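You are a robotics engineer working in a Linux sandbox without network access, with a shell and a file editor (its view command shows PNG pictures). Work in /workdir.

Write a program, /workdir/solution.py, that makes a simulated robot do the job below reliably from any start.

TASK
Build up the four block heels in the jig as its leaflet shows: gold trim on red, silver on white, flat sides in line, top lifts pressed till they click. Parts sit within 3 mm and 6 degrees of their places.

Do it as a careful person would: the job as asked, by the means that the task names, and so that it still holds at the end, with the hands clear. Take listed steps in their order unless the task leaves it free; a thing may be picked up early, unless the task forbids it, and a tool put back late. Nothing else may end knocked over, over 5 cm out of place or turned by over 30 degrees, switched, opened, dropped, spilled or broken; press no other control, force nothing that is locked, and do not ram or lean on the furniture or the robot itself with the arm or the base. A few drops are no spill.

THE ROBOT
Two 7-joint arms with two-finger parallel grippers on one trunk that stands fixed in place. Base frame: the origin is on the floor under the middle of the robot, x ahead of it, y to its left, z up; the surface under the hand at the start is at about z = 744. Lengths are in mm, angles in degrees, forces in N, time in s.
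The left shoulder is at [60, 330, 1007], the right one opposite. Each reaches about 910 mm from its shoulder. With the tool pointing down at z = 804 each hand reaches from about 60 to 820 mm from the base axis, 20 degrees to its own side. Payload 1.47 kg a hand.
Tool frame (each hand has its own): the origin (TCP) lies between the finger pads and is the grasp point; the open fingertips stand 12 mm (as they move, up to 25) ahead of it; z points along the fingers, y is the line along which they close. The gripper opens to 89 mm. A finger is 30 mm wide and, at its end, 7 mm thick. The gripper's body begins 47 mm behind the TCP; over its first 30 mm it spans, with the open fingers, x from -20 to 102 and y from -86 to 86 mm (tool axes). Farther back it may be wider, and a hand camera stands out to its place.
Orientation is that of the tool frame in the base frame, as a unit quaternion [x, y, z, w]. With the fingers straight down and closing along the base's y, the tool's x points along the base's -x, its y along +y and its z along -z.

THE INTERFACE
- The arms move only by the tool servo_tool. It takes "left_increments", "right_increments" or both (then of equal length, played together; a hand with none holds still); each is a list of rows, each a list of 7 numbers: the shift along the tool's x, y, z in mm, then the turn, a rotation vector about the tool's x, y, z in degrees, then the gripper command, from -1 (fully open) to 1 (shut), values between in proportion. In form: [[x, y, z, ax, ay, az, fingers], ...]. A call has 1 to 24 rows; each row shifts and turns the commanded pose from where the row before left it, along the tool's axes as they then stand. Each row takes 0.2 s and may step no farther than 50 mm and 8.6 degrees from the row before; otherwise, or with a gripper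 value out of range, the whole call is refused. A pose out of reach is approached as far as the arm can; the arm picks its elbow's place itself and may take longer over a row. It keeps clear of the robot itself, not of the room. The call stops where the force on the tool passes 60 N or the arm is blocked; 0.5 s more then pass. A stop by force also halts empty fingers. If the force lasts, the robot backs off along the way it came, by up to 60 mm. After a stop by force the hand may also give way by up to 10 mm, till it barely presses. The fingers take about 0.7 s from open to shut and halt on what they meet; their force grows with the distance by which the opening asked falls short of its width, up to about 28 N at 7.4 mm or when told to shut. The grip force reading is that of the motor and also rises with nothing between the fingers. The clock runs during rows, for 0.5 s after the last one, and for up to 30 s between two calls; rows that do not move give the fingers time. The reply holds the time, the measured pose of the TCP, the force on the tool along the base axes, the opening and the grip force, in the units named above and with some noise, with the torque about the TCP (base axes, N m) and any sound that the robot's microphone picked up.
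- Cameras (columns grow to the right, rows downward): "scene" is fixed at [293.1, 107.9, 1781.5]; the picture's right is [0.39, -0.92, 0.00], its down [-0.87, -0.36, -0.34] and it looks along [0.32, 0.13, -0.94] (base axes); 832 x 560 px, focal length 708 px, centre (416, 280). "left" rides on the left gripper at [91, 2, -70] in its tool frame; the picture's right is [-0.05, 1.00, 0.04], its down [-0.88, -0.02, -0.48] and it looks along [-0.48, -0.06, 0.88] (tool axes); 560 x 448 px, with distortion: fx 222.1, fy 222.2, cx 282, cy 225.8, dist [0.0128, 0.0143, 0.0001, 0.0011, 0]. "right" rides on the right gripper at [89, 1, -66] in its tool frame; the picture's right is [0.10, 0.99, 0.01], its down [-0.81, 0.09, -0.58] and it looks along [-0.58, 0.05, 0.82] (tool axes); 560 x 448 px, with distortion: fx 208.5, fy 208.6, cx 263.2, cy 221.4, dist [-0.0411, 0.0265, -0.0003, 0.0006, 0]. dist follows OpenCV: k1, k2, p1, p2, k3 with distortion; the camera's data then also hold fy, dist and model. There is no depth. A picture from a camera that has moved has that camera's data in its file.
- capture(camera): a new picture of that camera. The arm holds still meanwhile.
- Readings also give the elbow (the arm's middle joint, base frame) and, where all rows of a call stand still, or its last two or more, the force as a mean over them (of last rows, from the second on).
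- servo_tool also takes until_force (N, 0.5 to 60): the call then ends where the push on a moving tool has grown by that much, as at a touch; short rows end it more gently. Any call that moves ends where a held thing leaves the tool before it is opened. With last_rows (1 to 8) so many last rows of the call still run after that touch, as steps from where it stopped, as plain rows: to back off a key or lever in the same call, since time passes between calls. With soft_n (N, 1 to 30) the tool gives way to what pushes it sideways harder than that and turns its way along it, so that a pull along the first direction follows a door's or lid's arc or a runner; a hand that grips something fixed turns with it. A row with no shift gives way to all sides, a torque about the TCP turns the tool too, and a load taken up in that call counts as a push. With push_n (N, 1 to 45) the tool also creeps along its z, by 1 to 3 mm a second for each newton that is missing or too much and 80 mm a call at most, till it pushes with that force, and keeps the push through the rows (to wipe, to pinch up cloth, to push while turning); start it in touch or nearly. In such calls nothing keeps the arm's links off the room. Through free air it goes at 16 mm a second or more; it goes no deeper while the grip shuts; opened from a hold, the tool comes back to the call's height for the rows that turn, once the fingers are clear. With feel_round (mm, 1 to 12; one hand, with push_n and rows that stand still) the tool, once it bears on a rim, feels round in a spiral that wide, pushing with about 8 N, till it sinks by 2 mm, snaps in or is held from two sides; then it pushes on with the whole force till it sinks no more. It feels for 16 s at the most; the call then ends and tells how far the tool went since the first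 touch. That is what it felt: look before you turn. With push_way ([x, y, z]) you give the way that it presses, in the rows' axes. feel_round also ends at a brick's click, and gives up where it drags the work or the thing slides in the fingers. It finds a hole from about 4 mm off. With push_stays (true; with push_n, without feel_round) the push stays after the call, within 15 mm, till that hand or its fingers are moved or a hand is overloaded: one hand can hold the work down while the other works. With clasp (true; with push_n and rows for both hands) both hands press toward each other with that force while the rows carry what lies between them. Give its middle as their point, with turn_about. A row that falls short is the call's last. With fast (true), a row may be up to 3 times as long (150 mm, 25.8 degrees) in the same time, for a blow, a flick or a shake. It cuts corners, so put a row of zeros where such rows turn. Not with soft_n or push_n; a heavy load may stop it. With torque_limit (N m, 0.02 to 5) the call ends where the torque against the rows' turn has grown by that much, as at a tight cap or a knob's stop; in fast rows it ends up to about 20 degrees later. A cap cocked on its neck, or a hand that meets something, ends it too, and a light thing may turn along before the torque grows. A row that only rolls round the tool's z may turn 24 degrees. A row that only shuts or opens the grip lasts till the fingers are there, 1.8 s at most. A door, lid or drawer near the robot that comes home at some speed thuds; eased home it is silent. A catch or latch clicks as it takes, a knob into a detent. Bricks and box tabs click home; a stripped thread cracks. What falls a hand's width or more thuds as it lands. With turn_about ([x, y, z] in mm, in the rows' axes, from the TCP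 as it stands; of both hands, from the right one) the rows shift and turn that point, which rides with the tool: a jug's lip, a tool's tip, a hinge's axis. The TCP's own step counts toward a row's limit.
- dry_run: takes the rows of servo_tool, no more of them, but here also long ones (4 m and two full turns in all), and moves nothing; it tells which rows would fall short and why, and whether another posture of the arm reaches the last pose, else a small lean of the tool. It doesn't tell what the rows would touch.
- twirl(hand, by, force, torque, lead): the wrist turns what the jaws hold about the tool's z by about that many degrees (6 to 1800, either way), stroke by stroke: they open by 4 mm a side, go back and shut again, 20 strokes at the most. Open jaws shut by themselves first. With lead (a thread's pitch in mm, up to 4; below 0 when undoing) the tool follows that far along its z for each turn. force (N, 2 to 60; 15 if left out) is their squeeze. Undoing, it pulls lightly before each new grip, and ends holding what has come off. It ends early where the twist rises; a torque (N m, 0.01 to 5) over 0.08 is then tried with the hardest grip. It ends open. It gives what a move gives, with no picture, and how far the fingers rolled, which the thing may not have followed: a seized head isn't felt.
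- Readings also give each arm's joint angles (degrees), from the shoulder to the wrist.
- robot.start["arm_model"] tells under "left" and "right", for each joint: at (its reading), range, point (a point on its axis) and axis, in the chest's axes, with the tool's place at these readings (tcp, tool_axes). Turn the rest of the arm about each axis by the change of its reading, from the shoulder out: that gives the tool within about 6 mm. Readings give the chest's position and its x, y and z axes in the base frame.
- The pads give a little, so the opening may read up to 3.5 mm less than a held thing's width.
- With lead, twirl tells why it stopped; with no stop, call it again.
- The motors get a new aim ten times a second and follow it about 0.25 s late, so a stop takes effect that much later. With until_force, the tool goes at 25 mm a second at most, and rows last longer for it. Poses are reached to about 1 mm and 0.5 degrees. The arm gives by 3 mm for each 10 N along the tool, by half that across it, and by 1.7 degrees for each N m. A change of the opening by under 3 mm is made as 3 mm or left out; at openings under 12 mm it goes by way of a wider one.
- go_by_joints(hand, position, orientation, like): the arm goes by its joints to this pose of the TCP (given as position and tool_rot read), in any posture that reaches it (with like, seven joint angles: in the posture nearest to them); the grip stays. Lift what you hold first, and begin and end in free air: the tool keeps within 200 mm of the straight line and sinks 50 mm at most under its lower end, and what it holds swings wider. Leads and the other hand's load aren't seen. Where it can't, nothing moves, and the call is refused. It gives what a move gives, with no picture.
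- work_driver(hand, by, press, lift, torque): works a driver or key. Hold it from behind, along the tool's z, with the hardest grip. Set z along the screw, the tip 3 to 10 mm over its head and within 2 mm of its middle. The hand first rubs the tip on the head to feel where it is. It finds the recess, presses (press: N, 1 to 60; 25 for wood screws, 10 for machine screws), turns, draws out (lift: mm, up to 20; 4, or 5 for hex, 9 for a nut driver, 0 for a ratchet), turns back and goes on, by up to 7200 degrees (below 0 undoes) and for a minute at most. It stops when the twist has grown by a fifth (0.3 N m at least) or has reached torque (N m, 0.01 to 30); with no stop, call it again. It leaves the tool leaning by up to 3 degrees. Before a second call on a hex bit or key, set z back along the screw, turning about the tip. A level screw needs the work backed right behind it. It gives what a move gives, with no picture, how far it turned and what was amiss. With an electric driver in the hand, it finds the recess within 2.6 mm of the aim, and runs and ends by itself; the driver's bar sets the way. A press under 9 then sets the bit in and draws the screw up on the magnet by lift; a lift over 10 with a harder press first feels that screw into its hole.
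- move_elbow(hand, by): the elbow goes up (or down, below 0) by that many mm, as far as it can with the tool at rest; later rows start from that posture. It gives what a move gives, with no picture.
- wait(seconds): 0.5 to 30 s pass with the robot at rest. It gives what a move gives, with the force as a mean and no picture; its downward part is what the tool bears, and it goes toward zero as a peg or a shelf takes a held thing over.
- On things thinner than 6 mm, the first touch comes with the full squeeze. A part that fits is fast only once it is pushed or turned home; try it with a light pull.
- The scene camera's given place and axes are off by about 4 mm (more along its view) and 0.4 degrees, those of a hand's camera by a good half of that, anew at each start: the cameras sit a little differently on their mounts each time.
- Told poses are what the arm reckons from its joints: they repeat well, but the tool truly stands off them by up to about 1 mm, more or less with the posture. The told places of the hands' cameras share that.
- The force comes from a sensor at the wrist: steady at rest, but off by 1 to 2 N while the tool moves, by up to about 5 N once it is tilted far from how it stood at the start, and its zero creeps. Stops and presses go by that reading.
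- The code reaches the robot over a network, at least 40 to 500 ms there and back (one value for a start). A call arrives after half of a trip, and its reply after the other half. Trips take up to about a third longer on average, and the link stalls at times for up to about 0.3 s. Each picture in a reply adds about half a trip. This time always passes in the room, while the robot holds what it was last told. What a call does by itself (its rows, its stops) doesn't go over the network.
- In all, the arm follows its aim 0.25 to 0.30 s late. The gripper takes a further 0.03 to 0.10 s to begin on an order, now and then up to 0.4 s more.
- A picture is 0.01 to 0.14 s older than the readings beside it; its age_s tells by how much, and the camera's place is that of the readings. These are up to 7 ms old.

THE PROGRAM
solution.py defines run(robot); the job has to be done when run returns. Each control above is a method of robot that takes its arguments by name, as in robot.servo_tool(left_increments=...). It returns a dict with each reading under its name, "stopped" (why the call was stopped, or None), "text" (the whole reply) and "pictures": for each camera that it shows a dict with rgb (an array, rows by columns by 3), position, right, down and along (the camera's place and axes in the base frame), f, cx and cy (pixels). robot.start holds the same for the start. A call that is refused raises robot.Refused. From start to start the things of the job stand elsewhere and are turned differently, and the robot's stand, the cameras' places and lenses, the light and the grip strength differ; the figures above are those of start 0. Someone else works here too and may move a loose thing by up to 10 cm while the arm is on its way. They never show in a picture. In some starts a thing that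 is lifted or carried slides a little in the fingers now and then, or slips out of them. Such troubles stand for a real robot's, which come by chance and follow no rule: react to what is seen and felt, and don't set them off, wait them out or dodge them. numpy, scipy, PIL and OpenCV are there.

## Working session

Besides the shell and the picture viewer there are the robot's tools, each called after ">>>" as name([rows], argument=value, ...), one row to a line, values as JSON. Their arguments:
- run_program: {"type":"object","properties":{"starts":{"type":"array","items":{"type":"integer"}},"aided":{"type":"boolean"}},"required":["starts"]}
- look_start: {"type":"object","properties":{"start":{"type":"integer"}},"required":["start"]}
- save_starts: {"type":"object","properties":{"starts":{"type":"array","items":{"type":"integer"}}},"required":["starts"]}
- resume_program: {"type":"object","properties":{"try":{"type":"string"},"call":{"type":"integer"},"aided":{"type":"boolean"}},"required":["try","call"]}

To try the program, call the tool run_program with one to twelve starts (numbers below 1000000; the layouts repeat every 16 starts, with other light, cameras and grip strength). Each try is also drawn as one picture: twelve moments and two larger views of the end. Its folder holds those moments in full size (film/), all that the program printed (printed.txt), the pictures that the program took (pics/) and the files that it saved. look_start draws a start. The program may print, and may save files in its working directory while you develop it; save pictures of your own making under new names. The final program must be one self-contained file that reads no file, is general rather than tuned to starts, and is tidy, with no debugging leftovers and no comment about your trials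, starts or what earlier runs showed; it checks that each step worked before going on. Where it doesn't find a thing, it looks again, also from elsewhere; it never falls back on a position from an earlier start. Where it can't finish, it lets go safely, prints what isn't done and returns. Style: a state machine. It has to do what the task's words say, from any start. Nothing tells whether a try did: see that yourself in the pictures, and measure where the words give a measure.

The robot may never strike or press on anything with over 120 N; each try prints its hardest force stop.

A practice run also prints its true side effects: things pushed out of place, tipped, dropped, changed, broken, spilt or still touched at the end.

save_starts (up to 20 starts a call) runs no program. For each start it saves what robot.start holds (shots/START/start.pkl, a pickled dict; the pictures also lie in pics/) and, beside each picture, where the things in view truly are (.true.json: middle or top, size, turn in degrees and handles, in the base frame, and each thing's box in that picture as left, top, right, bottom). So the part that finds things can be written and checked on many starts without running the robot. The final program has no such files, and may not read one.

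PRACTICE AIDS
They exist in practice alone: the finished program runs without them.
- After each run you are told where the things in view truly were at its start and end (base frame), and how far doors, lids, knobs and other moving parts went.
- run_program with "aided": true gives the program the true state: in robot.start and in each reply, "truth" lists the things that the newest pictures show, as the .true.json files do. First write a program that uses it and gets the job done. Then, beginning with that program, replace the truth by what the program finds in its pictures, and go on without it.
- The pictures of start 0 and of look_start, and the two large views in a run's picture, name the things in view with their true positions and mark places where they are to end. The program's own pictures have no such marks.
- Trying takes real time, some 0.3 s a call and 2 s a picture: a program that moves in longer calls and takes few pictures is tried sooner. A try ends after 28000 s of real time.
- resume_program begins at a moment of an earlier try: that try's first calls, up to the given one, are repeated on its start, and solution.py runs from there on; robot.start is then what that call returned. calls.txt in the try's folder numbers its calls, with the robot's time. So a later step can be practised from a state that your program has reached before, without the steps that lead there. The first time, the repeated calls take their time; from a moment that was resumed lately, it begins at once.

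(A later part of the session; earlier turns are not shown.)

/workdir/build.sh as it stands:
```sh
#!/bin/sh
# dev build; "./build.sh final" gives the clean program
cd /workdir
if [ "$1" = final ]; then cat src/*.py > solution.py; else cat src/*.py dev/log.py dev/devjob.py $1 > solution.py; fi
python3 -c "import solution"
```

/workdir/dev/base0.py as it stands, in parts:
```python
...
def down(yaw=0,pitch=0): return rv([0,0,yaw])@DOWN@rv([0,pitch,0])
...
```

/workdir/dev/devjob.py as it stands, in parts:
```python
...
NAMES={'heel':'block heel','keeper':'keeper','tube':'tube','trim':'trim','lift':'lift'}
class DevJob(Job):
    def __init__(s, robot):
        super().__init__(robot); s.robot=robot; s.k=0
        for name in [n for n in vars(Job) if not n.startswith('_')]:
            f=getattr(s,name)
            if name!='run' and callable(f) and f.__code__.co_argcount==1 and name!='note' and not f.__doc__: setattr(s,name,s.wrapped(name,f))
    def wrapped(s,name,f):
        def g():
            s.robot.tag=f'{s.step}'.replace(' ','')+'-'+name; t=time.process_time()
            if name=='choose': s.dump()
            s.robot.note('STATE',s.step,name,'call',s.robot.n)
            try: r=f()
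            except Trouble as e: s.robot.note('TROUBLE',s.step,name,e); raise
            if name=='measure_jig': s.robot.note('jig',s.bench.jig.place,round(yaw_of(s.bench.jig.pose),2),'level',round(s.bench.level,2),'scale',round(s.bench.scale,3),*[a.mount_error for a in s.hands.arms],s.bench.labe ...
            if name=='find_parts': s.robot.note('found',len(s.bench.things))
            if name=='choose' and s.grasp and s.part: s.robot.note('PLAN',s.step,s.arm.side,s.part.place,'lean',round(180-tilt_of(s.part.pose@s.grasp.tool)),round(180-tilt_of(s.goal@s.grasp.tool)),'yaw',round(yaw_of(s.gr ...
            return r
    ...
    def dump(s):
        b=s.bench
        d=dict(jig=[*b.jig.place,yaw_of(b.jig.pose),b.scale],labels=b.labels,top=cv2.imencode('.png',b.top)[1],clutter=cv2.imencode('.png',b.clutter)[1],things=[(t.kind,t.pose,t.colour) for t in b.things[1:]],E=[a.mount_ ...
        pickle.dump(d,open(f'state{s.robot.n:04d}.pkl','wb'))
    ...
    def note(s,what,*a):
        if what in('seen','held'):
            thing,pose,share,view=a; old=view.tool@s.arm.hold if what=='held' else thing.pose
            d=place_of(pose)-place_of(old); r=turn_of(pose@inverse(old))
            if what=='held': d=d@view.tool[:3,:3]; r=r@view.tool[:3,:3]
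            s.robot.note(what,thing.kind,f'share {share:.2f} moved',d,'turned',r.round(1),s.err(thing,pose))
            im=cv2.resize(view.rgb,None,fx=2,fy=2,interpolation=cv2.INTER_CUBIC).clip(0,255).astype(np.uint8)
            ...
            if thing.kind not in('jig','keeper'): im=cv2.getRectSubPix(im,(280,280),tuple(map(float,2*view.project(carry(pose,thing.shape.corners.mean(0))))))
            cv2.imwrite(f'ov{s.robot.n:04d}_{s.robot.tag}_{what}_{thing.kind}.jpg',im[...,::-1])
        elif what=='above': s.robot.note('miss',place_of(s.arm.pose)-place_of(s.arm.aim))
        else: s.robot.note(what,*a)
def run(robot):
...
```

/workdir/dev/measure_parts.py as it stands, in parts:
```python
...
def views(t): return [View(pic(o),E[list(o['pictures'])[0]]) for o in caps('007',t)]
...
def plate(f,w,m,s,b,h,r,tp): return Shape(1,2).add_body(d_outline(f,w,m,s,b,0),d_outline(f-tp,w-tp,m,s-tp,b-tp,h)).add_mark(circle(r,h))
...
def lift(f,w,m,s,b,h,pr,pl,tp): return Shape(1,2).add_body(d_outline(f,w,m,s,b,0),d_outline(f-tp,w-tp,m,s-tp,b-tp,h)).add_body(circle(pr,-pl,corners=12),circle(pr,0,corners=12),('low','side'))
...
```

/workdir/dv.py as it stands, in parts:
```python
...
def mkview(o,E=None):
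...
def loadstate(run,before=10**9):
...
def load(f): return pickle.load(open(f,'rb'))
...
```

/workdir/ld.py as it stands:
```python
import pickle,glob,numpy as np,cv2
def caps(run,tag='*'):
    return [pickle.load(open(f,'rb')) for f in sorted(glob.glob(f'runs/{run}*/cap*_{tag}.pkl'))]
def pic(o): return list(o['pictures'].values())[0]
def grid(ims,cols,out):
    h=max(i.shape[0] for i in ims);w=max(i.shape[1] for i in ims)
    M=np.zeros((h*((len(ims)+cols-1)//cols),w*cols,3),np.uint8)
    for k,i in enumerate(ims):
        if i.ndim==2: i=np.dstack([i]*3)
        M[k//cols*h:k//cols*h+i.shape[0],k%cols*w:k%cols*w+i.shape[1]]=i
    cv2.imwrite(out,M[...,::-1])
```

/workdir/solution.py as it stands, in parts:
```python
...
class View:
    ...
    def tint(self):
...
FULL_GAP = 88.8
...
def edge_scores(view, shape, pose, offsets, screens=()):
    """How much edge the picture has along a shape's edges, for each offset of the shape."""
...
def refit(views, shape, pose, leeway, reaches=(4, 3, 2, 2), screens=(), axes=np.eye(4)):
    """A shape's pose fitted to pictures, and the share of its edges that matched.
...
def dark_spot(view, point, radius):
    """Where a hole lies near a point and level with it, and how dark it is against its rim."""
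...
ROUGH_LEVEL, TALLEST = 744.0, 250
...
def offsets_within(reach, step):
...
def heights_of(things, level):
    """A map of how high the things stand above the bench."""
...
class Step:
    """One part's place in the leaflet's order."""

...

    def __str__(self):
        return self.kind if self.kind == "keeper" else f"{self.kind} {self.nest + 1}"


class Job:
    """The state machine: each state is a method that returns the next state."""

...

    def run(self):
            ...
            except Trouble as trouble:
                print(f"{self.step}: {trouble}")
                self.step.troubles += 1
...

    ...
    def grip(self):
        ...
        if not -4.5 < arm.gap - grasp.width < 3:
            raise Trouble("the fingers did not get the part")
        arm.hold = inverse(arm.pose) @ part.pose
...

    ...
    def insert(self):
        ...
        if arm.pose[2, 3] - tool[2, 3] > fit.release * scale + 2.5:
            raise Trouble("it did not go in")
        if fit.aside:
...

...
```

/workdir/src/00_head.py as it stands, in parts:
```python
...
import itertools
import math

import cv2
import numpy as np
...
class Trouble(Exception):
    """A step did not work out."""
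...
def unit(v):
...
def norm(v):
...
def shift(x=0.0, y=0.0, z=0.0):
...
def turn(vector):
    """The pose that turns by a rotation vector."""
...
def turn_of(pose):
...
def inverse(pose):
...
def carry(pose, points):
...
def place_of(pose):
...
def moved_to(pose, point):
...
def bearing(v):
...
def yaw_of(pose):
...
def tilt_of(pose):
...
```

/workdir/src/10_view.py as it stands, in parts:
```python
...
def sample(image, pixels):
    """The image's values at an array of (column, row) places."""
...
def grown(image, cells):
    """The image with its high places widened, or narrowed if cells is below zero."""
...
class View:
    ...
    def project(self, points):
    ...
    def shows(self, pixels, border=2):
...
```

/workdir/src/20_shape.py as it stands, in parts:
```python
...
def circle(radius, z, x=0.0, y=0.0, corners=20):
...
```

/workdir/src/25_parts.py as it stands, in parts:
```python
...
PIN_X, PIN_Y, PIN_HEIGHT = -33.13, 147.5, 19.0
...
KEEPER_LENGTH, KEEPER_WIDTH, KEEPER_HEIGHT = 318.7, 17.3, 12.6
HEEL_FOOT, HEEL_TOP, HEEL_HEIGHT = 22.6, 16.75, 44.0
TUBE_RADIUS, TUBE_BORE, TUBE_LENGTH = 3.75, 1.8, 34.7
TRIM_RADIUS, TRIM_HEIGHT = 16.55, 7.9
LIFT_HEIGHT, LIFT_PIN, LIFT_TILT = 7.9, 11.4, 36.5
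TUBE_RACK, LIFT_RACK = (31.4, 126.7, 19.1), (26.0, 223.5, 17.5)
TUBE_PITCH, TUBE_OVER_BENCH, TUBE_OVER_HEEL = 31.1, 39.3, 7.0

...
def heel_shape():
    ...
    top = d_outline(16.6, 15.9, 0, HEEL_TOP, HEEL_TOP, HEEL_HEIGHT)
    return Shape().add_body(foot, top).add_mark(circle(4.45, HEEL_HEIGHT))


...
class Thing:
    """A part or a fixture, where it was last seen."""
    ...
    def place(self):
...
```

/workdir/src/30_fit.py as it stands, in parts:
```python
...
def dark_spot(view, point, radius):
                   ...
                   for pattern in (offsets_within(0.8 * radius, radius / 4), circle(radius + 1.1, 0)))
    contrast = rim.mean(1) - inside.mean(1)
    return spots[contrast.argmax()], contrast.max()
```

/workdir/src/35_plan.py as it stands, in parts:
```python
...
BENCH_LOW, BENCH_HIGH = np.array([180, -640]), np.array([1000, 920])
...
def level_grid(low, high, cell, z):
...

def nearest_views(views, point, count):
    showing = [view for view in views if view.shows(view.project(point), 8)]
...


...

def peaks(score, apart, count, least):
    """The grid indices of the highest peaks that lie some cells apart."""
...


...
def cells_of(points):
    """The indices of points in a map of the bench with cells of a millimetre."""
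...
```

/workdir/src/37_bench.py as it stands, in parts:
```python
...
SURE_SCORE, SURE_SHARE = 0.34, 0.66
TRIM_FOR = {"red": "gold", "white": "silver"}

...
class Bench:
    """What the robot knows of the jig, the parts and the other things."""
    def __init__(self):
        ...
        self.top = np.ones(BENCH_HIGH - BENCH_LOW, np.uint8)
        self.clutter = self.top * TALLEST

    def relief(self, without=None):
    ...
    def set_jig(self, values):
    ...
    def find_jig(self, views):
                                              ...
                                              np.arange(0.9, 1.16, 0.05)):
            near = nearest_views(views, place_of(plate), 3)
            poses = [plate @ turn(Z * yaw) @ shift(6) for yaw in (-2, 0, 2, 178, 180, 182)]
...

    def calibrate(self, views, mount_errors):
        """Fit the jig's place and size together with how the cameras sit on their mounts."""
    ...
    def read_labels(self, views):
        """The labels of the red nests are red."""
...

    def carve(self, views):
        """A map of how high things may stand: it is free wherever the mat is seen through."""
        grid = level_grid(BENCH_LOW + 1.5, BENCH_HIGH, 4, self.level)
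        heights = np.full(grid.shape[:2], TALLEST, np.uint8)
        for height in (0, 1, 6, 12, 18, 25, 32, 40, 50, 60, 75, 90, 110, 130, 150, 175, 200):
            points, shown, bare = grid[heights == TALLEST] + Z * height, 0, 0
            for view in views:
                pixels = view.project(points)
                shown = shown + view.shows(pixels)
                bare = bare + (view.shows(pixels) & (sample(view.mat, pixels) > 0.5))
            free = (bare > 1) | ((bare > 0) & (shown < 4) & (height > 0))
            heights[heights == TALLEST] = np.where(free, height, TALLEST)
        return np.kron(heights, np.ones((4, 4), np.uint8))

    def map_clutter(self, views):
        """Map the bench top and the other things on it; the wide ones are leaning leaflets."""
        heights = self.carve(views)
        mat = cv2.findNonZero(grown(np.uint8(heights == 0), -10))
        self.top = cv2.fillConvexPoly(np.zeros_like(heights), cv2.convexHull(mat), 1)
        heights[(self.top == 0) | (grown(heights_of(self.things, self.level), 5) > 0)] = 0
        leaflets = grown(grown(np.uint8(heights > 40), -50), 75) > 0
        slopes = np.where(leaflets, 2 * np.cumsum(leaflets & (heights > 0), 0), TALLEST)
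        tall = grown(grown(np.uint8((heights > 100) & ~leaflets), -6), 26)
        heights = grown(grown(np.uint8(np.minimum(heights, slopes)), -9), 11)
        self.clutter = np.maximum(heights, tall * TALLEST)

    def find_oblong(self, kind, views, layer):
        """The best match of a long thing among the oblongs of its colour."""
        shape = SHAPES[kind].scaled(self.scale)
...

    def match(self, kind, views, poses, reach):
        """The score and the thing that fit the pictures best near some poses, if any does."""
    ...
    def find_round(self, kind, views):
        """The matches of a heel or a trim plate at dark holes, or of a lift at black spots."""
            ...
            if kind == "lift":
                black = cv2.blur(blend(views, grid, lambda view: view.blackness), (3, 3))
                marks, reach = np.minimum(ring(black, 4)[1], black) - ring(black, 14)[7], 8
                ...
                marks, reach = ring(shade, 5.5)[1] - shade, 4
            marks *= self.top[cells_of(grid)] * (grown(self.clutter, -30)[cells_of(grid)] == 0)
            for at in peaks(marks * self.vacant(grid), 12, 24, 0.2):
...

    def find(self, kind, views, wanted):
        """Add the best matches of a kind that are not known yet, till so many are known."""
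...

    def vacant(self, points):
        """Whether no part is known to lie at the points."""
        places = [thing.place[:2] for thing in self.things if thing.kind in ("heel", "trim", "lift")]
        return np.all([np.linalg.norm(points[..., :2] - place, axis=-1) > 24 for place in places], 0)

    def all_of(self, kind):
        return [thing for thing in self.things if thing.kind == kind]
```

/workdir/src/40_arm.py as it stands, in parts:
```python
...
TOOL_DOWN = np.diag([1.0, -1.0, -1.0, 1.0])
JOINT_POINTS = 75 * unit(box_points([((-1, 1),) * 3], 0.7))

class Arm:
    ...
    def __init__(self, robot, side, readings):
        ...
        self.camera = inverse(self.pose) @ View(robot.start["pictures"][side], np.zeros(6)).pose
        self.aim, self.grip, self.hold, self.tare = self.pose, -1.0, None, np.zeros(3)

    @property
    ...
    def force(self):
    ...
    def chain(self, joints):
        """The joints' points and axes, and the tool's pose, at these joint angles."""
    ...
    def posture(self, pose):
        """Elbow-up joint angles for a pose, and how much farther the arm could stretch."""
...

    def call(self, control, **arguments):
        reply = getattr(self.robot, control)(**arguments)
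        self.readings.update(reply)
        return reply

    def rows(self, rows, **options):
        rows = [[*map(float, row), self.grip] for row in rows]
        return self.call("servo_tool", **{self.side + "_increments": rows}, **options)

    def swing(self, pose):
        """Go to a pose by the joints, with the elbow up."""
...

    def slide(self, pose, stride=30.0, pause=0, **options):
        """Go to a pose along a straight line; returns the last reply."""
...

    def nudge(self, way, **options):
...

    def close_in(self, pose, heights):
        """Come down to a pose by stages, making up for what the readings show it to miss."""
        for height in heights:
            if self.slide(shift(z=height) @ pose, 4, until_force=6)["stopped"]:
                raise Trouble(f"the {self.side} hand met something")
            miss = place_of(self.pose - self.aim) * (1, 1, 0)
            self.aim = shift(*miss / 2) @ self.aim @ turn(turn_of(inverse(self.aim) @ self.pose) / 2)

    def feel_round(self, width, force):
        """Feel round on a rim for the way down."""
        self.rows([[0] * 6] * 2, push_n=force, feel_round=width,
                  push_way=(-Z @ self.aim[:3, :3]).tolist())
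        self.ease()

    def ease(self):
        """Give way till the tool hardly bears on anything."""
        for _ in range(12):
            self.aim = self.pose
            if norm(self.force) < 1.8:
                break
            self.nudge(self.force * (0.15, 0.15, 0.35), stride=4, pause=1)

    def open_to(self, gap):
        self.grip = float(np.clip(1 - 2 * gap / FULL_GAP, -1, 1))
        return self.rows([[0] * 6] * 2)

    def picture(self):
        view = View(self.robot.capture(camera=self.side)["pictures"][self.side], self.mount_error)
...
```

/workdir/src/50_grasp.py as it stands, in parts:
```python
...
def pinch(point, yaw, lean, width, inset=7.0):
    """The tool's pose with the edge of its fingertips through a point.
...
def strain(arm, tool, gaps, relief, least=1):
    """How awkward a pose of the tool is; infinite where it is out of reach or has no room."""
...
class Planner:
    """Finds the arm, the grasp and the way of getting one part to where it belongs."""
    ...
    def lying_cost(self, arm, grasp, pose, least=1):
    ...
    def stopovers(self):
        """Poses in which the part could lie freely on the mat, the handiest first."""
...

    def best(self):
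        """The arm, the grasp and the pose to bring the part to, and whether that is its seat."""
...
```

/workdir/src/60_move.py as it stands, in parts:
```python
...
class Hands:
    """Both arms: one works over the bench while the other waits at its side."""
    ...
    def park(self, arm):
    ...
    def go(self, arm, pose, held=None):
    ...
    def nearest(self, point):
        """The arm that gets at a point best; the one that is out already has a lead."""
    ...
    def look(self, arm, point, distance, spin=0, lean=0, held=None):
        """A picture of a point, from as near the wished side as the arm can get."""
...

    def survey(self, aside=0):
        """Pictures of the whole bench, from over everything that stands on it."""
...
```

View /workdir/v/a.png

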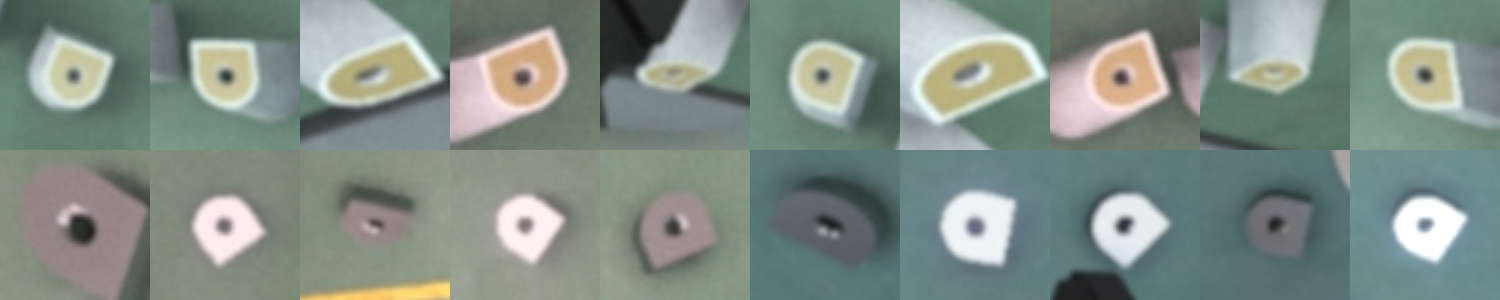

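```bash
cd /workdir && python3 - <<'E'
def sub(f,a,b):
    s=open(f).read(); assert s.count(a)==1,(f,a); open(f,'w').write(s.replace(a,b))
f='src/35_plan.py'
s=open(f).read(); i=s.index('def nearest_views'); j=s.index('def peaks')
s=s[:i]+'''def coarseness(view, points):
    """How coarsely a view shows level things at the points; infinite where it does not."""
    sight = view.eye - points
    return np.where(view.shows(view.project(points), 8),
                    (sight * sight).sum(-1) / np.maximum(sight[..., 2], 1), np.inf)


def best_views(views, point, count):
    ranked = sorted(views, key=lambda view: coarseness(view, point))
    return [view for view in ranked[:count] if np.isfinite(coarseness(view, point))]


def blend(views, grid, layer, sieve=np.asarray):
    """A picture layer laid over a grid and sieved: the median of each cell's three best views."""
    values = np.array([sieve(sample(layer(view), view.project(grid))) for view in views])
    ranks = np.array([coarseness(view, grid) for view in views])
    order = np.argsort(ranks, 0)[:3]
    values, seen = np.take_along_axis(values, order, 0), np.isfinite(np.sort(ranks, 0)[:3])
    return np.median(np.where(seen, values, values[0]), 0) * seen[0]


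def ring(image, radius):
    """Twelve values from a ring round each cell, the lowest first."""
    steps = np.round(circle(radius, 0, corners=12)[:, :2]).astype(int)
    return np.sort([np.roll(image, step, (0, 1)) for step in steps], 0)


def holes(shade):
    """How much each cell of 2 mm looks like the hole in a heel or a trim plate."""
    shade = cv2.blur(shade, (3, 3))
    return ring(shade, 5)[1] - shade


def blots(blackness):
    """How much each cell of 2 mm looks like the middle of a top lift."""
    blackness = cv2.blur(blackness, (3, 3))
    return np.minimum(ring(blackness, 4)[1], blackness) - ring(blackness, 14)[7]


'''+s[j:]
open(f,'w').write(s)
f='src/37_bench.py'
s=open(f).read().replace('nearest_views','best_views'); i=s.index('                black = cv2.blur'); j=s.index('            marks *= self.top')
s=s[:i]+'''                marks, reach = blend(views, grid, lambda view: view.blackness, blots), 8
            else:
                marks, reach = blend(views, grid, lambda view: view.shade, holes), 4
'''+s[j:]
open(f,'w').write(s)
s=open('src/30_fit.py').read(); i=s.index('    contrast = rim.mean(1)')
open('src/30_fit.py','w').write(s[:i]+'''    best = (rim.mean(1) - inside.mean(1)).argmax()
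    return spots[best], np.percentile(rim[best], 15) - np.percentile(inside[best], 15)
''')
sub('dev/findtest.py','nearest_views','best_views')
E
cat > t.py <<'E'
from dv import *
N={'heel':'block heel','trim':'trim','lift':'top lift'}
for run in sys.argv[1:]:
    b,E,d=loadstate(run,60); b.things=b.things[:1]
    cs=caps(run,'heel1-survey')+caps(run,'heel1-measure_jig'); vs=[mkview(o,E) for o in cs]; b.map_clutter(vs); out=run; t0=time.time()
    for kind,h in(('heel',44),('trim',7.9),('lift',15)):
        g=level_grid(BENCH_LOW,BENCH_HIGH,2,b.level+h*b.scale)
        m=blend(vs,g,lambda v:v.blackness,blots) if kind=='lift' else blend(vs,g,lambda v:v.shade,holes)
        m*=b.top[cells_of(g)]*(grown(b.clutter,-30)[cells_of(g)]==0)
        pk=peaks(m,12,80,0.05); P={tuple(t['centre'][:2]) for o in cs for t in o['truth'] if N[kind] in t['name']}
        out+=f' {kind} '+' '.join(f'{i}:{m[a]:.2f}' for i,a in enumerate(pk) if min(norm(g[a][:2]-p) for p in P)<10)
    print(out,f'{time.time()-t0:.0f}s',flush=True)
E
(python3 t.py 016_start3 017_start0 017_start1 017_start7 & python3 t.py 016_start5 017_start2 017_start6; wait)
```

```text
016_start5 heel 0:1.40 1:1.34 2:0.59 3:0.55 trim 0:0.94 1:0.93 2:0.91 7:0.65 lift 0:1.43 1:1.40 2:1.29 4s
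016_start3 heel 0:1.53 1:1.32 2:0.80 3:0.72 trim 0:1.24 1:0.94 6:0.61 7:0.52 lift 0:1.34 1:1.25 2:1.13 4:0.83 4s
017_start2 heel 0:1.66 1:1.19 2:0.85 4:0.66 trim 0:1.20 1:1.17 2:1.07 6:0.93 lift 0:1.36 1:1.27 2:1.07 8:0.50 4s
017_start0 heel 0:0.89 1:0.83 3:0.44 4:0.40 trim 1:0.76 3:0.62 4:0.62 8:0.53 lift 0:1.45 1:1.41 6:0.72 4s
017_start6 heel 0:1.60 1:0.80 2:0.75 3:0.57 trim 2:0.79 3:0.77 5:0.68 7:0.62 lift 0:1.46 1:1.37 2:1.29 3:1.29 4s
017_start1 heel 0:1.56 1:1.31 3:0.92 6:0.69 trim 5:1.02 6:0.97 7:0.96 8:0.91 lift 0:1.54 1:1.35 3:1.20 4s
017_start7 heel 0:1.31 1:1.04 2:0.73 4:0.61 trim 1:0.99 4:0.84 5:0.84 8:0.60 lift 0:1.42 1:1.37 3:1.23 4s
```

```bash
cd /workdir && python3 - <<'E'
def sub(f,a,b):
    s=open(f).read(); assert s.count(a)==1,(f,a); open(f,'w').write(s.replace(a,b))
def between(f,a,b,new):
    s=open(f).read(); i=s.index(a); j=s.index(b,i) if b else len(s); open(f,'w').write(s[:i]+new+s[j:])
f='src/40_arm.py'
between(f,'    def call(','    def rows','''    def call(self, control, **arguments):
        reply = getattr(self.robot, control)(**arguments)
        self.readings.update(reply)
        self.clicked |= bool(re.search("heard:.*(snap|click)", reply["text"]))
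        return reply

''')
sub(f,"""        self.aim, self.grip, self.hold, self.tare = self.pose, -1.0, None, np.zeros(3)
""","""        self.aim, self.grip, self.tare = self.pose, -1.0, np.zeros(3)
        self.hold, self.clicked = None, False
""")
sub('src/00_head.py','import math\n','import math\nimport re\n')
between(f,'    def swing(','    def slide','''    def swing(self, pose, halvings=3):
        """Go to a pose by the joints, with the elbow up; a wide or refused swing is halved."""
        joints = self.posture(pose)[0]
        if np.all(np.abs(joints - self.joints) < WIDEST_SWING):
            try:
                return self.swing_once(pose, joints)
            except self.robot.Refused:
                pass
        if not halvings:
            raise Trouble(f"the {self.side} arm finds no way")
        self.swing(self.chain((self.joints + joints) / 2)[2], halvings - 1)
        return self.swing(pose, halvings - 1)

    def swing_once(self, pose, joints):
        reply = self.call("go_by_joints", hand=self.side, position=place_of(pose).tolist(),
                          orientation=Rotation.from_matrix(pose[:3, :3]).as_quat().tolist(),
                          like=joints.tolist())
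        if reply["stopped"] or norm(place_of(self.pose - pose)) > 8:
            self.aim = self.pose
            raise Trouble(f"the {self.side} arm was stopped on its way")
        self.aim, self.tare = pose, self.tare + self.force

''')
sub(f,'JOINT_POINTS =','WIDEST_SWING = 70, 90, 180, 90, 110, 90, 150\nJOINT_POINTS =')
between(f,'    def close_in(','    def feel_round','''    def close_in(self, pose, heights):
        """Come down to a pose by stages, making up for each miss; False if it meets something."""
        for height in heights:
            if self.slide(shift(z=height) @ pose, 4, until_force=5)["stopped"]:
                return False
            miss, twist = place_of(self.pose - self.aim), turn_of(inverse(self.aim) @ self.pose)
            self.aim = shift(*miss[:2] / 2) @ self.aim @ turn(twist / 2)
        return True

    def sink_to(self, z, stride=1.5):
        """Go straight down to a height, or till the tool touches."""
        self.nudge(Z * (z - self.aim[2, 3]), stride=stride, until_force=4)

    def press(self, force):
        """Press straight down till it clicks or the force is reached.

        A pressing arm strains outward, so each step draws it in by what the wrist feels.
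        """
        inward, clicked = unit((self.shoulder - place_of(self.pose)) * (1, 1, 0)), self.clicked
        start = self.aim
        for _ in range(30):
            self.nudge(-2.5 * Z + 0.7 * inward + 0.12 * self.force * (1, 1, 0), pause=1)
            if self.clicked != clicked or self.force[2] > force or place_of(start - self.pose)[2] > 8:
                break
        self.slide(start, 4)

''')
f='src/37_bench.py'
between(f,'    def carve(','    def find_oblong','''    def carve(self, views):
        """Map the bench top and how high things may stand: it is free where the mat shows through."""
        grid = level_grid(BENCH_LOW + 1.5, BENCH_HIGH, 4, self.level)
        heights = np.full(grid.shape[:2], TALLEST, np.uint8)
        for height in (0, 1, 6, 12, 18, 25, 32, 40, 50, 60, 75, 90, 110, 130, 150, 175, 200):
            points, shown, bare = grid[heights == TALLEST] + Z * height, 0, 0
            for view in views:
                pixels = view.project(points)
                shown = shown + view.shows(pixels)
                bare = bare + (view.shows(pixels) & (sample(view.mat, pixels) > 0.5))
            free = (bare > 1) | ((bare > 0) & (shown < 4) & (height > 0))
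            heights[heights == TALLEST] = np.where(free, height, TALLEST)
        self.carved = np.kron(heights, np.ones((4, 4), np.uint8))
        mat = cv2.findNonZero(grown(np.uint8(self.carved == 0), -10))
        self.top = cv2.fillConvexPoly(np.zeros_like(self.carved), cv2.convexHull(mat), 1)
        self.map_clutter()

    def map_clutter(self):
        """Map what stands there besides the known things; the wide ones are leaning leaflets."""
        heights = self.carved
        heights[(self.top == 0) | (grown(heights_of(self.things, self.level), 5) > 0)] = 0
        leaflets = grown(grown(np.uint8(heights > 40), -50), 75) > 0
        slopes = np.where(leaflets, 2 * np.cumsum(leaflets & (heights > 0), 0), TALLEST)
        tall = grown(grown(np.uint8((heights > 100) & ~leaflets), -6), 26)
        heights = grown(grown(np.uint8(np.minimum(heights, slopes)), -9), 11)
        self.clutter = np.maximum(heights, tall * TALLEST)

''')
sub(f,"        self.clutter = self.top * TALLEST\n","        self.carved = self.clutter = self.top * TALLEST\n")
between(f,'    def find(','    def vacant','''    def find(self, kind, views):
        """Add the best matches of a kind, and those near the jig first, till all are known."""
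        if kind == "keeper":
            matches = self.find_oblong(kind, views, lambda view: view.blueness > 0.3)
        elif "rack" in kind:
            matches = self.find_oblong(kind, views, lambda view: (view.blueness < -0.3) & (
                np.abs(view.tint[..., 0] + 0.36) < 0.24))
        elif kind == "tube":
            matches = self.find_tubes(views)
        else:
            matches = self.find_round(kind, views)
        matches.sort(key=lambda match: norm(match[1].place - self.jig.place) / 3000 - match[0])
        for _, thing in matches:
            if self.vacant(thing.place) and len(self.all_of(kind)) < COUNTS[kind]:
                self.things.append(thing)
        self.map_clutter()

    def find_tubes(self, views):
        """The tubes in their rack; an empty hole shows only from near by."""
        matches = []
        for rack, hole in itertools.product(self.all_of("tube rack"), np.arange(-1.5, 2)):
            top = carry(rack.pose, self.scale * np.array([0, hole * TUBE_PITCH, TUBE_OVER_BENCH]))
            near = [view for view in views if coarseness(view, top) < 0.9 * view.focal[0]]
            if not near or any(self.tube_mouth(view, top) is not None for view in near):
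                foot = top - Z * TUBE_LENGTH * self.scale
                matches.append((SURE_SCORE, Thing("tube", self.scale, moved_to(rack.pose, foot))))
        return matches

    def tube_mouth(self, view, point):
        """Where the top of an upright tube is seen near a point; None if it is not."""
        spot, contrast = dark_spot(view, point, (TUBE_BORE + 0.3) * self.scale)
        return spot if contrast > 0.3 else None

''')
sub(f,'''if thing.kind in ("heel", "trim", "lift")]''','''if COUNTS.get(thing.kind) == 4]''')
sub(f,'TRIM_FOR =','COUNTS = {"tube rack": 1, "lift rack": 1, "keeper": 1, "heel": 4, "tube": 4, "trim": 4, "lift": 4}\nTRIM_FOR =')
between(f,'    def all_of',None,'''    def all_of(self, kind):
        return [thing for thing in self.things if thing.kind == kind]

    def see_again(self, thing, views, reach=6, yaws=(0, -8, 8)):
        """Bring a thing's pose up to date; tells whether it is still about where it was."""
        if thing.kind == "tube" and tilt_of(thing.pose) < 15:
            top = carry(thing.pose, Z * TUBE_LENGTH * self.scale)
            mouths = [self.tube_mouth(view, top) for view in views]
            mouths = [mouth for mouth in mouths if mouth is not None]
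            thing.pose = shift(*np.mean(mouths or [top], 0) - top) @ thing.pose
            note("seen", thing, thing.pose, len(mouths), views[-1])
            return bool(mouths)
        screens = self.screens(thing)
        poses = [moved_to(turn(Z * yaw) @ thing.pose, thing.place) for yaw in yaws]
        _, pose = search(views, thing.shape, poses, offsets_within(reach, 0.75), screens)[0]
        rocking = 2 if tilt_of(pose) > 15 else 0.05
        leeway = 1.5, 1.5, 0.05 + rocking / 20, rocking, rocking, 5
        pose, share = refit(views, thing.shape, pose, leeway, (3, 2, 2), screens)
        note("seen", thing, pose, share, views[-1])
        if share > 0.52:
            thing.pose = pose
        return share > 0.52
''')
f='src/50_grasp.py'
sub(f,'''    def best(self):''','''    def resting_place(self, arm, grasp):
        """Where the arm can lay the part down as it holds it."""
        poses = (pose for _, pose in self.stopovers()
                 if math.isfinite(self.lying_cost(arm, grasp, pose, 5)))
        return next(poses, self.part.pose)

    def best(self):''')
sub('src/60_move.py',"def survey(self, aside=0):","def survey(self, aside):")
E
cat > src/70_job.py <<'E'


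# ------------------------------------------------------------------ the job

@dataclasses.dataclass
class Fit:
    """How a kind of part goes in.

    Its seat lies so high over the jig's plate.  At mouth over the seat it meets its
    counterpart, and at release over the seat it is let go.  It is lowered aside of its
    seat, toward the nests' open side, and in the end pressed with so many newtons.
    """

    seat: float
    mouth: float
    release: float = 0.0
    aside: float = 0.0
    press: float = 0.0


FITS = {"heel": Fit(0, 8, aside=1.5),
        "keeper": Fit(0, PIN_HEIGHT, release=13, press=8),
        "tube": Fit(TUBE_TOP - TUBE_LENGTH, TUBE_LENGTH + HEEL_HEIGHT - TUBE_TOP, release=12),
        "trim": Fit(HEEL_HEIGHT, TUBE_TOP - HEEL_HEIGHT),
        "lift": Fit(HEEL_HEIGHT + TRIM_HEIGHT, LIFT_PIN - 1, press=50)}
SURVEY_SHIFTS = (0, 0), (70, 90), (-30, -90), (120, -30)
MOST_TROUBLES = 10


class Step:
    """One part's place in the leaflet's order."""

    def __init__(self, kind, nest):
        self.kind, self.nest, self.fit = kind, nest, FITS[kind]
        self.part, self.pressed, self.done = None, False, False
        self.troubles = self.straightenings = 0

    def __str__(self):
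        return self.kind if self.kind == "keeper" else f"{self.kind} {self.nest + 1}"


class Job:
    """The state machine: each state is a method that returns the next state."""

    def __init__(self, robot):
        self.bench = Bench()
        self.hands = Hands(robot, self.bench)
        self.steps = [Step(kind, nest) for kind in FITS for nest in range(COUNTS[kind])]
        self.step, self.arm, self.views = self.steps[0], self.hands.arms[0], []
        self.shifts = itertools.cycle(SURVEY_SHIFTS)
        self.grasp = self.origin = self.goal = self.final = None
        self.tries = 0

    def run(self):
        state = self.survey
        while state:
            try:
                state = state()
            except Trouble as trouble:
                print(f"{self.step}: {trouble}")
                self.step.troubles += 1
                state = self.recover if self.step.troubles < MOST_TROUBLES + 3 else None
        undone = [str(step) for step in self.steps if not step.done]
        print("Not done: " + ", ".join(undone) if undone else "All four heels are built up.")

    # What the states share.

    @property
    def part(self):
        return self.step.part

    def seat(self):
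        bench = self.bench
        if self.step.kind == "keeper":
            return bench.jig.pose @ shift(PIN_X * bench.scale)
        return bench.nest(self.step.nest) @ shift(z=self.step.fit.seat * bench.scale)

    def loose_parts(self):
        """The known parts that would do for this step, the one at hand first."""
        label = self.bench.labels[self.step.nest]
        colour = {"heel": label, "trim": TRIM_FOR[label]}.get(self.step.kind)
        built_in = [step.part for step in self.steps if step.done]
        parts = [part for part in self.bench.all_of(self.step.kind)
                 if part.colour == colour and part not in built_in]
        return sorted(parts, key=lambda part: (part is not self.part, -part.place[1]))

    def holding(self):
        return self.arm.hold is not None and self.arm.gap > 0.55 * self.grasp.width

    def see_held(self, view, carried):
        """Bring the part's pose in the fingers up to date; on its way it may have slid down."""
        arm, part = self.arm, self.part
        pose = view.tool @ arm.hold
        if carried and part.kind != "tube":
            depths = np.arange(0, 14, 0.5)
            scores = [edge_scores(view, part.shape, shift(z=-depth) @ pose, offsets_within(0.5, 0.5)).max()
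                      for depth in depths]
            pose = shift(z=-depths[np.argmax(scores - 0.1 * (depths > 0))]) @ pose
        leeway = 1.5, 1, 0.3 if carried else 0.03, 0.5, 3, 0.01 if part.kind == "tube" else 4
        axes = turn(Z * bearing(np.cross(view.tool[:3, 1], Z)))
        pose, share = refit([view], part.shape, pose, leeway, axes=axes)
        note("held", part, pose, share, view)
        if share > 0.45:
            part.pose, arm.hold = pose, inverse(view.tool) @ pose
        return share > 0.45 or part.kind == "tube"

    # The states.

    def survey(self):
        self.views = self.hands.survey(next(self.shifts))
        self.bench.find_jig(self.views)
        self.bench.calibrate(self.views, [arm.mount_error for arm in self.hands.arms])
        self.bench.carve(self.views)
        return self.measure_jig

    def measure_jig(self):
        bench = self.bench
        for arm in reversed(self.hands.arms):
            point = min((place_of(bench.nest(k)) for k in (0.5, 2.5)),
                        key=lambda point: norm(point - arm.shoulder))
            self.views += [self.hands.look(arm, point, 125, spin, lean)
                           for spin, lean in ((-100, 0), (0, 30), (0, 0), (100, 0))]
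        bench.calibrate(self.views, [arm.mount_error for arm in self.hands.arms])
        bench.read_labels(self.views)
        return self.find_parts

    def find_parts(self):
        self.bench.carve(self.views)
        for kind in COUNTS:
            self.bench.find(kind, self.views)
        return self.choose

    def choose(self):
        waiting = [step for step in self.steps if not step.done]
        if not waiting or waiting[0].troubles >= MOST_TROUBLES:
            return self.finish
        self.step = waiting[0]
        if not self.loose_parts():
            return self.search
        for self.step.part in self.loose_parts():
            plan = Planner(self.bench, self.hands.arms, self.part, self.seat()).best()
            if plan:
                self.arm, self.grasp, self.goal, self.final = plan
                return self.approach
        raise Trouble("no hand can get at the part")

    def approach(self):
        arm, part, grasp = self.arm, self.part, self.grasp
        if part.kind == "keeper" and not self.bench.see_again(
                part, [self.hands.look(arm, part.place, 160)]):
            raise Trouble("the part is not where it was")
        self.hands.go(arm, shift(z=60) @ part.pose @ grasp.tool)
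        arm.open_to(grasp.opening)
        for heights in ([28], [14, 5, 0]):
            if not self.bench.see_again(part, [arm.picture()]):
                raise Trouble("the part is not where it was")
            tool = part.pose @ grasp.tool
            if not arm.close_in(tool, heights) and place_of(arm.pose - tool)[2] > 2.5:
                raise Trouble("the fingers met something")
        return self.grip

    def grip(self):
        arm, part, grasp = self.arm, self.part, self.grasp
        arm.open_to(0)
        if not grasp.width - 4.5 < arm.gap < grasp.opening - 2:
            arm.open_to(grasp.opening)
            raise Trouble("the fingers did not get the part")
        self.origin, self.tries = part.pose, 0
        arm.hold = inverse(arm.pose) @ part.pose
        arm.hold[1, 3] = inverse(grasp.tool)[1, 3]
        self.see_held(arm.picture(), carried=False)
        if arm.nudge(Z * 60, stride=8)["stopped"] or not self.holding():
            raise Trouble("the part did not come along")
        return self.carry_over if self.final else self.put_down

    def put_down(self):
        arm, part = self.arm, self.part
        tool = self.goal @ inverse(arm.hold)
        self.hands.go(arm, shift(z=60) @ tool, part)
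        arm.sink_to(tool[2, 3] - 4, 3)
        arm.open_to(self.grasp.opening)
        part.pose, arm.hold = self.goal, None
        arm.nudge(Z * 60, stride=12)
        return self.choose if self.bench.see_again(part, [arm.picture()]) else self.search

    def carry_over(self):
        arm, part, bench = self.arm, self.part, self.bench
        self.tries += 1
        over = self.step.fit.mouth + (50 if part.kind in ("heel", "keeper") else 30)
        self.hands.go(arm, shift(z=over) @ self.goal @ inverse(arm.hold), part)
        if part.kind in ("heel", "keeper", "tube"):
            arm.nudge(-Z * 12)
        view = arm.picture()
        if not self.holding() or not self.see_held(view, carried=True):
            raise Trouble("the part has slipped")
        if part.kind in ("heel", "keeper"):
            bench.see_again(bench.jig, [view], 3, [0])
        seat, nest = self.seat(), bench.nest(self.step.nest)
        if part.kind == "tube":
            seat[:2, 3] = dark_spot(view, carry(nest, Z * HEEL_HEIGHT * bench.scale),
                                    HEEL_BORE * bench.scale)[0][:2]
        elif part.kind in ("trim", "lift"):
            mouth = bench.tube_mouth(view, carry(nest, Z * TUBE_TOP * bench.scale))
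            seat[:2, 3] = seat[:2, 3] if mouth is None else mouth[:2]
        note("spot", place_of(seat - self.seat())[:2])
        self.goal = seat @ turn(Z * 30 * round((yaw_of(self.goal) - yaw_of(seat)) / 30))
        return self.insert

    def insert(self):
        arm, fit, scale = self.arm, self.step.fit, self.bench.scale
        tool = self.goal @ inverse(arm.hold)
        lowest = tool[2, 3] + (fit.release * scale or -3)
        entered = tool[2, 3] + scale * (0.6 * fit.release + 0.4 * fit.mouth)
        arm.clicked = False
        entry = shift(*-fit.aside * self.goal[:3, 0]) @ tool
        if arm.close_in(entry, fit.mouth * scale + np.array([9, 6, 3])):
            arm.slide(moved_to(entry, (*entry[:2, 3], lowest)), 1.5, until_force=4)
        note("left", arm.pose[2, 3] - tool[2, 3])
        if arm.pose[2, 3] > entered and self.holding():
            arm.feel_round(1 + 2 * self.tries, 6)
            arm.sink_to(lowest)
            note("felt", place_of(arm.pose - tool))
        if arm.pose[2, 3] > entered or not self.holding():
            raise Trouble("it did not go in")
        if fit.aside:
            arm.slide(moved_to(tool, (*tool[:2, 3], arm.pose[2, 3] + 0.3)), 0.7, until_force=3)
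        return self.release

    def release(self):
        arm, part = self.arm, self.part
        arm.ease()
        arm.open_to(self.grasp.width + 8)
        part.pose, arm.hold = self.goal, None
        arm.nudge(Z * (50 if part.kind in ("heel", "keeper") else 35), stride=10)
        return self.check

    def check(self):
        step, part, bench = self.step, self.part, self.bench
        views = [self.arm.picture()]
        if not bench.see_again(part, views, 3):
            views += [self.hands.look(self.arm, part.place, 110, spin) for spin in (-70, 70)]
            if not bench.see_again(part, views, 4, range(0, 360, 8)):
                raise Trouble("it is not in its place")
        error = inverse(self.seat()) @ part.pose
        off, turned = norm(place_of(error)[:2]), abs(yaw_of(error))
        note("error", place_of(error), turned)
        limit = {"heel": 3.5, "trim": 3, "lift": 4.5 if step.pressed else 2.5}.get(part.kind, 180)
        if (turned > limit or part.kind == "heel" and off > 1.8) and step.straightenings < 4:
            return self.straighten
        if step.fit.press and not step.pressed:
            return self.press
        step.done = True
        return self.choose

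    def straighten(self):
        arm, part = self.arm, self.part
        note("! straighten")
        self.step.straightenings += 1
        tool = part.pose @ self.grasp.tool
        self.hands.go(arm, shift(z=35) @ tool)
        arm.open_to(self.grasp.width + 8)
        if not arm.close_in(tool, (10, 4, 0.5)):
            raise Trouble("the fingers met something")
        arm.open_to(0)
        self.goal = self.seat() if part.kind == "heel" else moved_to(self.seat(), part.place)
        arm.slide(self.goal @ inverse(part.pose) @ arm.aim, 1, until_force=5)
        return self.release

    def press(self):
        part, bench = self.part, self.bench
        if part.kind == "keeper":
            top, yaws = self.seat() @ shift(-6, 0, KEEPER_HEIGHT * bench.scale), (90, -90)
        else:
            top, yaws = part.pose @ shift(z=LIFT_HEIGHT * bench.scale), range(0, 360, 30)
        relief = bench.relief(without=part)
        arm, tool = min(itertools.product(self.hands.arms, [top @ pinch((0, 0, 0), yaw, 0, 0) for yaw in yaws]),
                        key=lambda way: strain(*way, [0], relief, 0) + 2 * (way[0] is not self.arm))
        self.hands.go(arm, shift(z=45) @ tool)
        arm.open_to(0)
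        arm.sink_to(tool[2, 3] - 5, 3)
        arm.clicked = self.arm.clicked
        if abs(place_of(arm.pose - tool)[2]) < 4.5:
            arm.press(10 if arm.clicked else self.step.fit.press)
        left = place_of(arm.pose - tool)[2]
        note("left", left)
        arm.nudge(Z * 45)
        arm.open_to(50)
        self.step.pressed = arm.clicked if part.kind == "lift" else abs(left) < 2.5
        if not self.step.pressed:
            raise Trouble("it does not go home")
        return self.check

    def recover(self):
        arm, part = self.arm, self.part
        if not self.bench.labels:
            return self.survey if self.step.troubles < len(SURVEY_SHIFTS) else self.finish
        arm.ease()
        if arm.hold is not None:
            part.pose = arm.pose @ arm.hold
        if arm.pose[2, 3] < self.bench.level + 130:
            arm.nudge(Z * 45, stride=5)
        if not self.holding():
            arm.hold = None
            return self.search if self.step.troubles < MOST_TROUBLES else self.finish
        if self.final and self.tries < (4 if part.kind == "tube" else 2):
            return self.carry_over
        part.pose, self.final = self.origin, False
        self.goal = Planner(self.bench, [arm], part, self.seat()).resting_place(arm, self.grasp)
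        return self.put_down

    def search(self):
        bench, lost = self.bench, self.part
        if lost:
            arm = self.hands.nearest(lost.place)
            point = np.append(lost.place[:2], bench.level)
            views = [self.hands.look(arm, point, 170, spin) for spin in (-100, 0, 100)]
            note("lost", views)
            bench.things.remove(lost)
            self.step.part = None
            bench.find(lost.kind, views)
        if not self.loose_parts():
            views = self.hands.survey(next(self.shifts))
            bench.find(self.step.kind, views)
        if not self.loose_parts():
            self.step.troubles += 10
            raise Trouble("the part is not in sight")
        return self.choose

    def finish(self):
        for arm in self.hands.arms:
            self.hands.park(arm)


def run(robot):
    Job(robot).run()
E
python3 - <<'E'
def sub(f,a,b):
    s=open(f).read(); assert s.count(a)==1,(f,a); open(f,'w').write(s.replace(a,b))
f='src/25_parts.py'
sub(f,'TUBE_PITCH, TUBE_OVER_BENCH, TUBE_OVER_HEEL = 31.1, 39.3, 7.0','TUBE_PITCH, TUBE_OVER_BENCH, TUBE_TOP = 31.1, 39.3, 51.0')
sub(f,'HEEL_FOOT, HEEL_TOP, HEEL_HEIGHT = 22.6, 16.75, 44.0','HEEL_FOOT, HEEL_TOP, HEEL_HEIGHT, HEEL_BORE = 22.6, 16.75, 44.0, 4.45')
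sub(f,'circle(4.45, HEEL_HEIGHT)','circle(HEEL_BORE, HEEL_HEIGHT)')
f='dev/devjob.py'
sub(f,"s.robot=robot; s.k=0\n","s.robot=robot; s.k=0; globals()['note']=s.note\n")
sub(f,"""        for name in [n for n in vars(Job) if not n.startswith('_')]:
            f=getattr(s,name)
            if name!='run' and callable(f) and f.__code__.co_argcount==1 and name!='note' and not f.__doc__: setattr(s,name,s.wrapped(name,f))
""","""        names=[n for n in vars(Job) if not n.startswith('_')]
        for name in names[names.index('survey'):]: setattr(s,name,s.wrapped(name,getattr(s,name)))
        if 'RESUME' in globals():
            d=pickle.load(open(RESUME,'rb')); b=s.bench; b.set_jig(d['jig']); b.labels=d['labels']; b.top=cv2.imdecode(d['top'],0); b.clutter=cv2.imdecode(d['clutter'],0)
            b.carved=cv2.imdecode(d.get('carved',d['clutter']),0); b.things+=[Thing(k,b.scale,p,c) for k,p,c in d['things']]
            for t,(i,done) in zip(s.steps,d['steps']): t.part,t.done=b.things[i] if i else None,done
            for a,e in zip(s.hands.arms,d['E']): a.mount_error[:]=e; a.grip=float(np.clip(1-2*a.gap/FULL_GAP,-1,1))
            s.survey=s.choose
""")
sub(f,"""            if name=='choose' and s.grasp and s.part:""","""            if name=='choose' and r==s.approach:""")
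sub(f,"top=cv2.imencode('.png',b.top)[1],","top=cv2.imencode('.png',b.top)[1],carved=cv2.imencode('.png',b.carved)[1],")
sub(f,"""        elif what=='above': s.robot.note('miss',place_of(s.arm.pose)-place_of(s.arm.aim))
""","""        elif what=='lost':
            cv2.imwrite(f'lost{s.robot.n:04d}.jpg',np.hstack([v.rgb for v in a[0]])[...,::-1].astype(np.uint8))
            s.robot.note('! lost at',s.part.place.round(),[(t['centre'],t['yaw'],t['tilt']) for t in s.robot.truth or [] if NAMES[s.part.kind] in t['name'] and 'rack' not in t['name'] and norm((t['centre']-s.part.place)[:2])<130])
""")
s=open('dv.py').read(); open('dv.py','w').write(s+"def note(*a): pass\n")
sub('build.sh','then cat src/*.py > solution.py','then cat src/*.py | grep -v "^ *note(" > solution.py')
sub('dev/findtest.py','b.map_clutter(vs)','b.carve(vs)')
E
./build.sh
```

```text
(no output)
```

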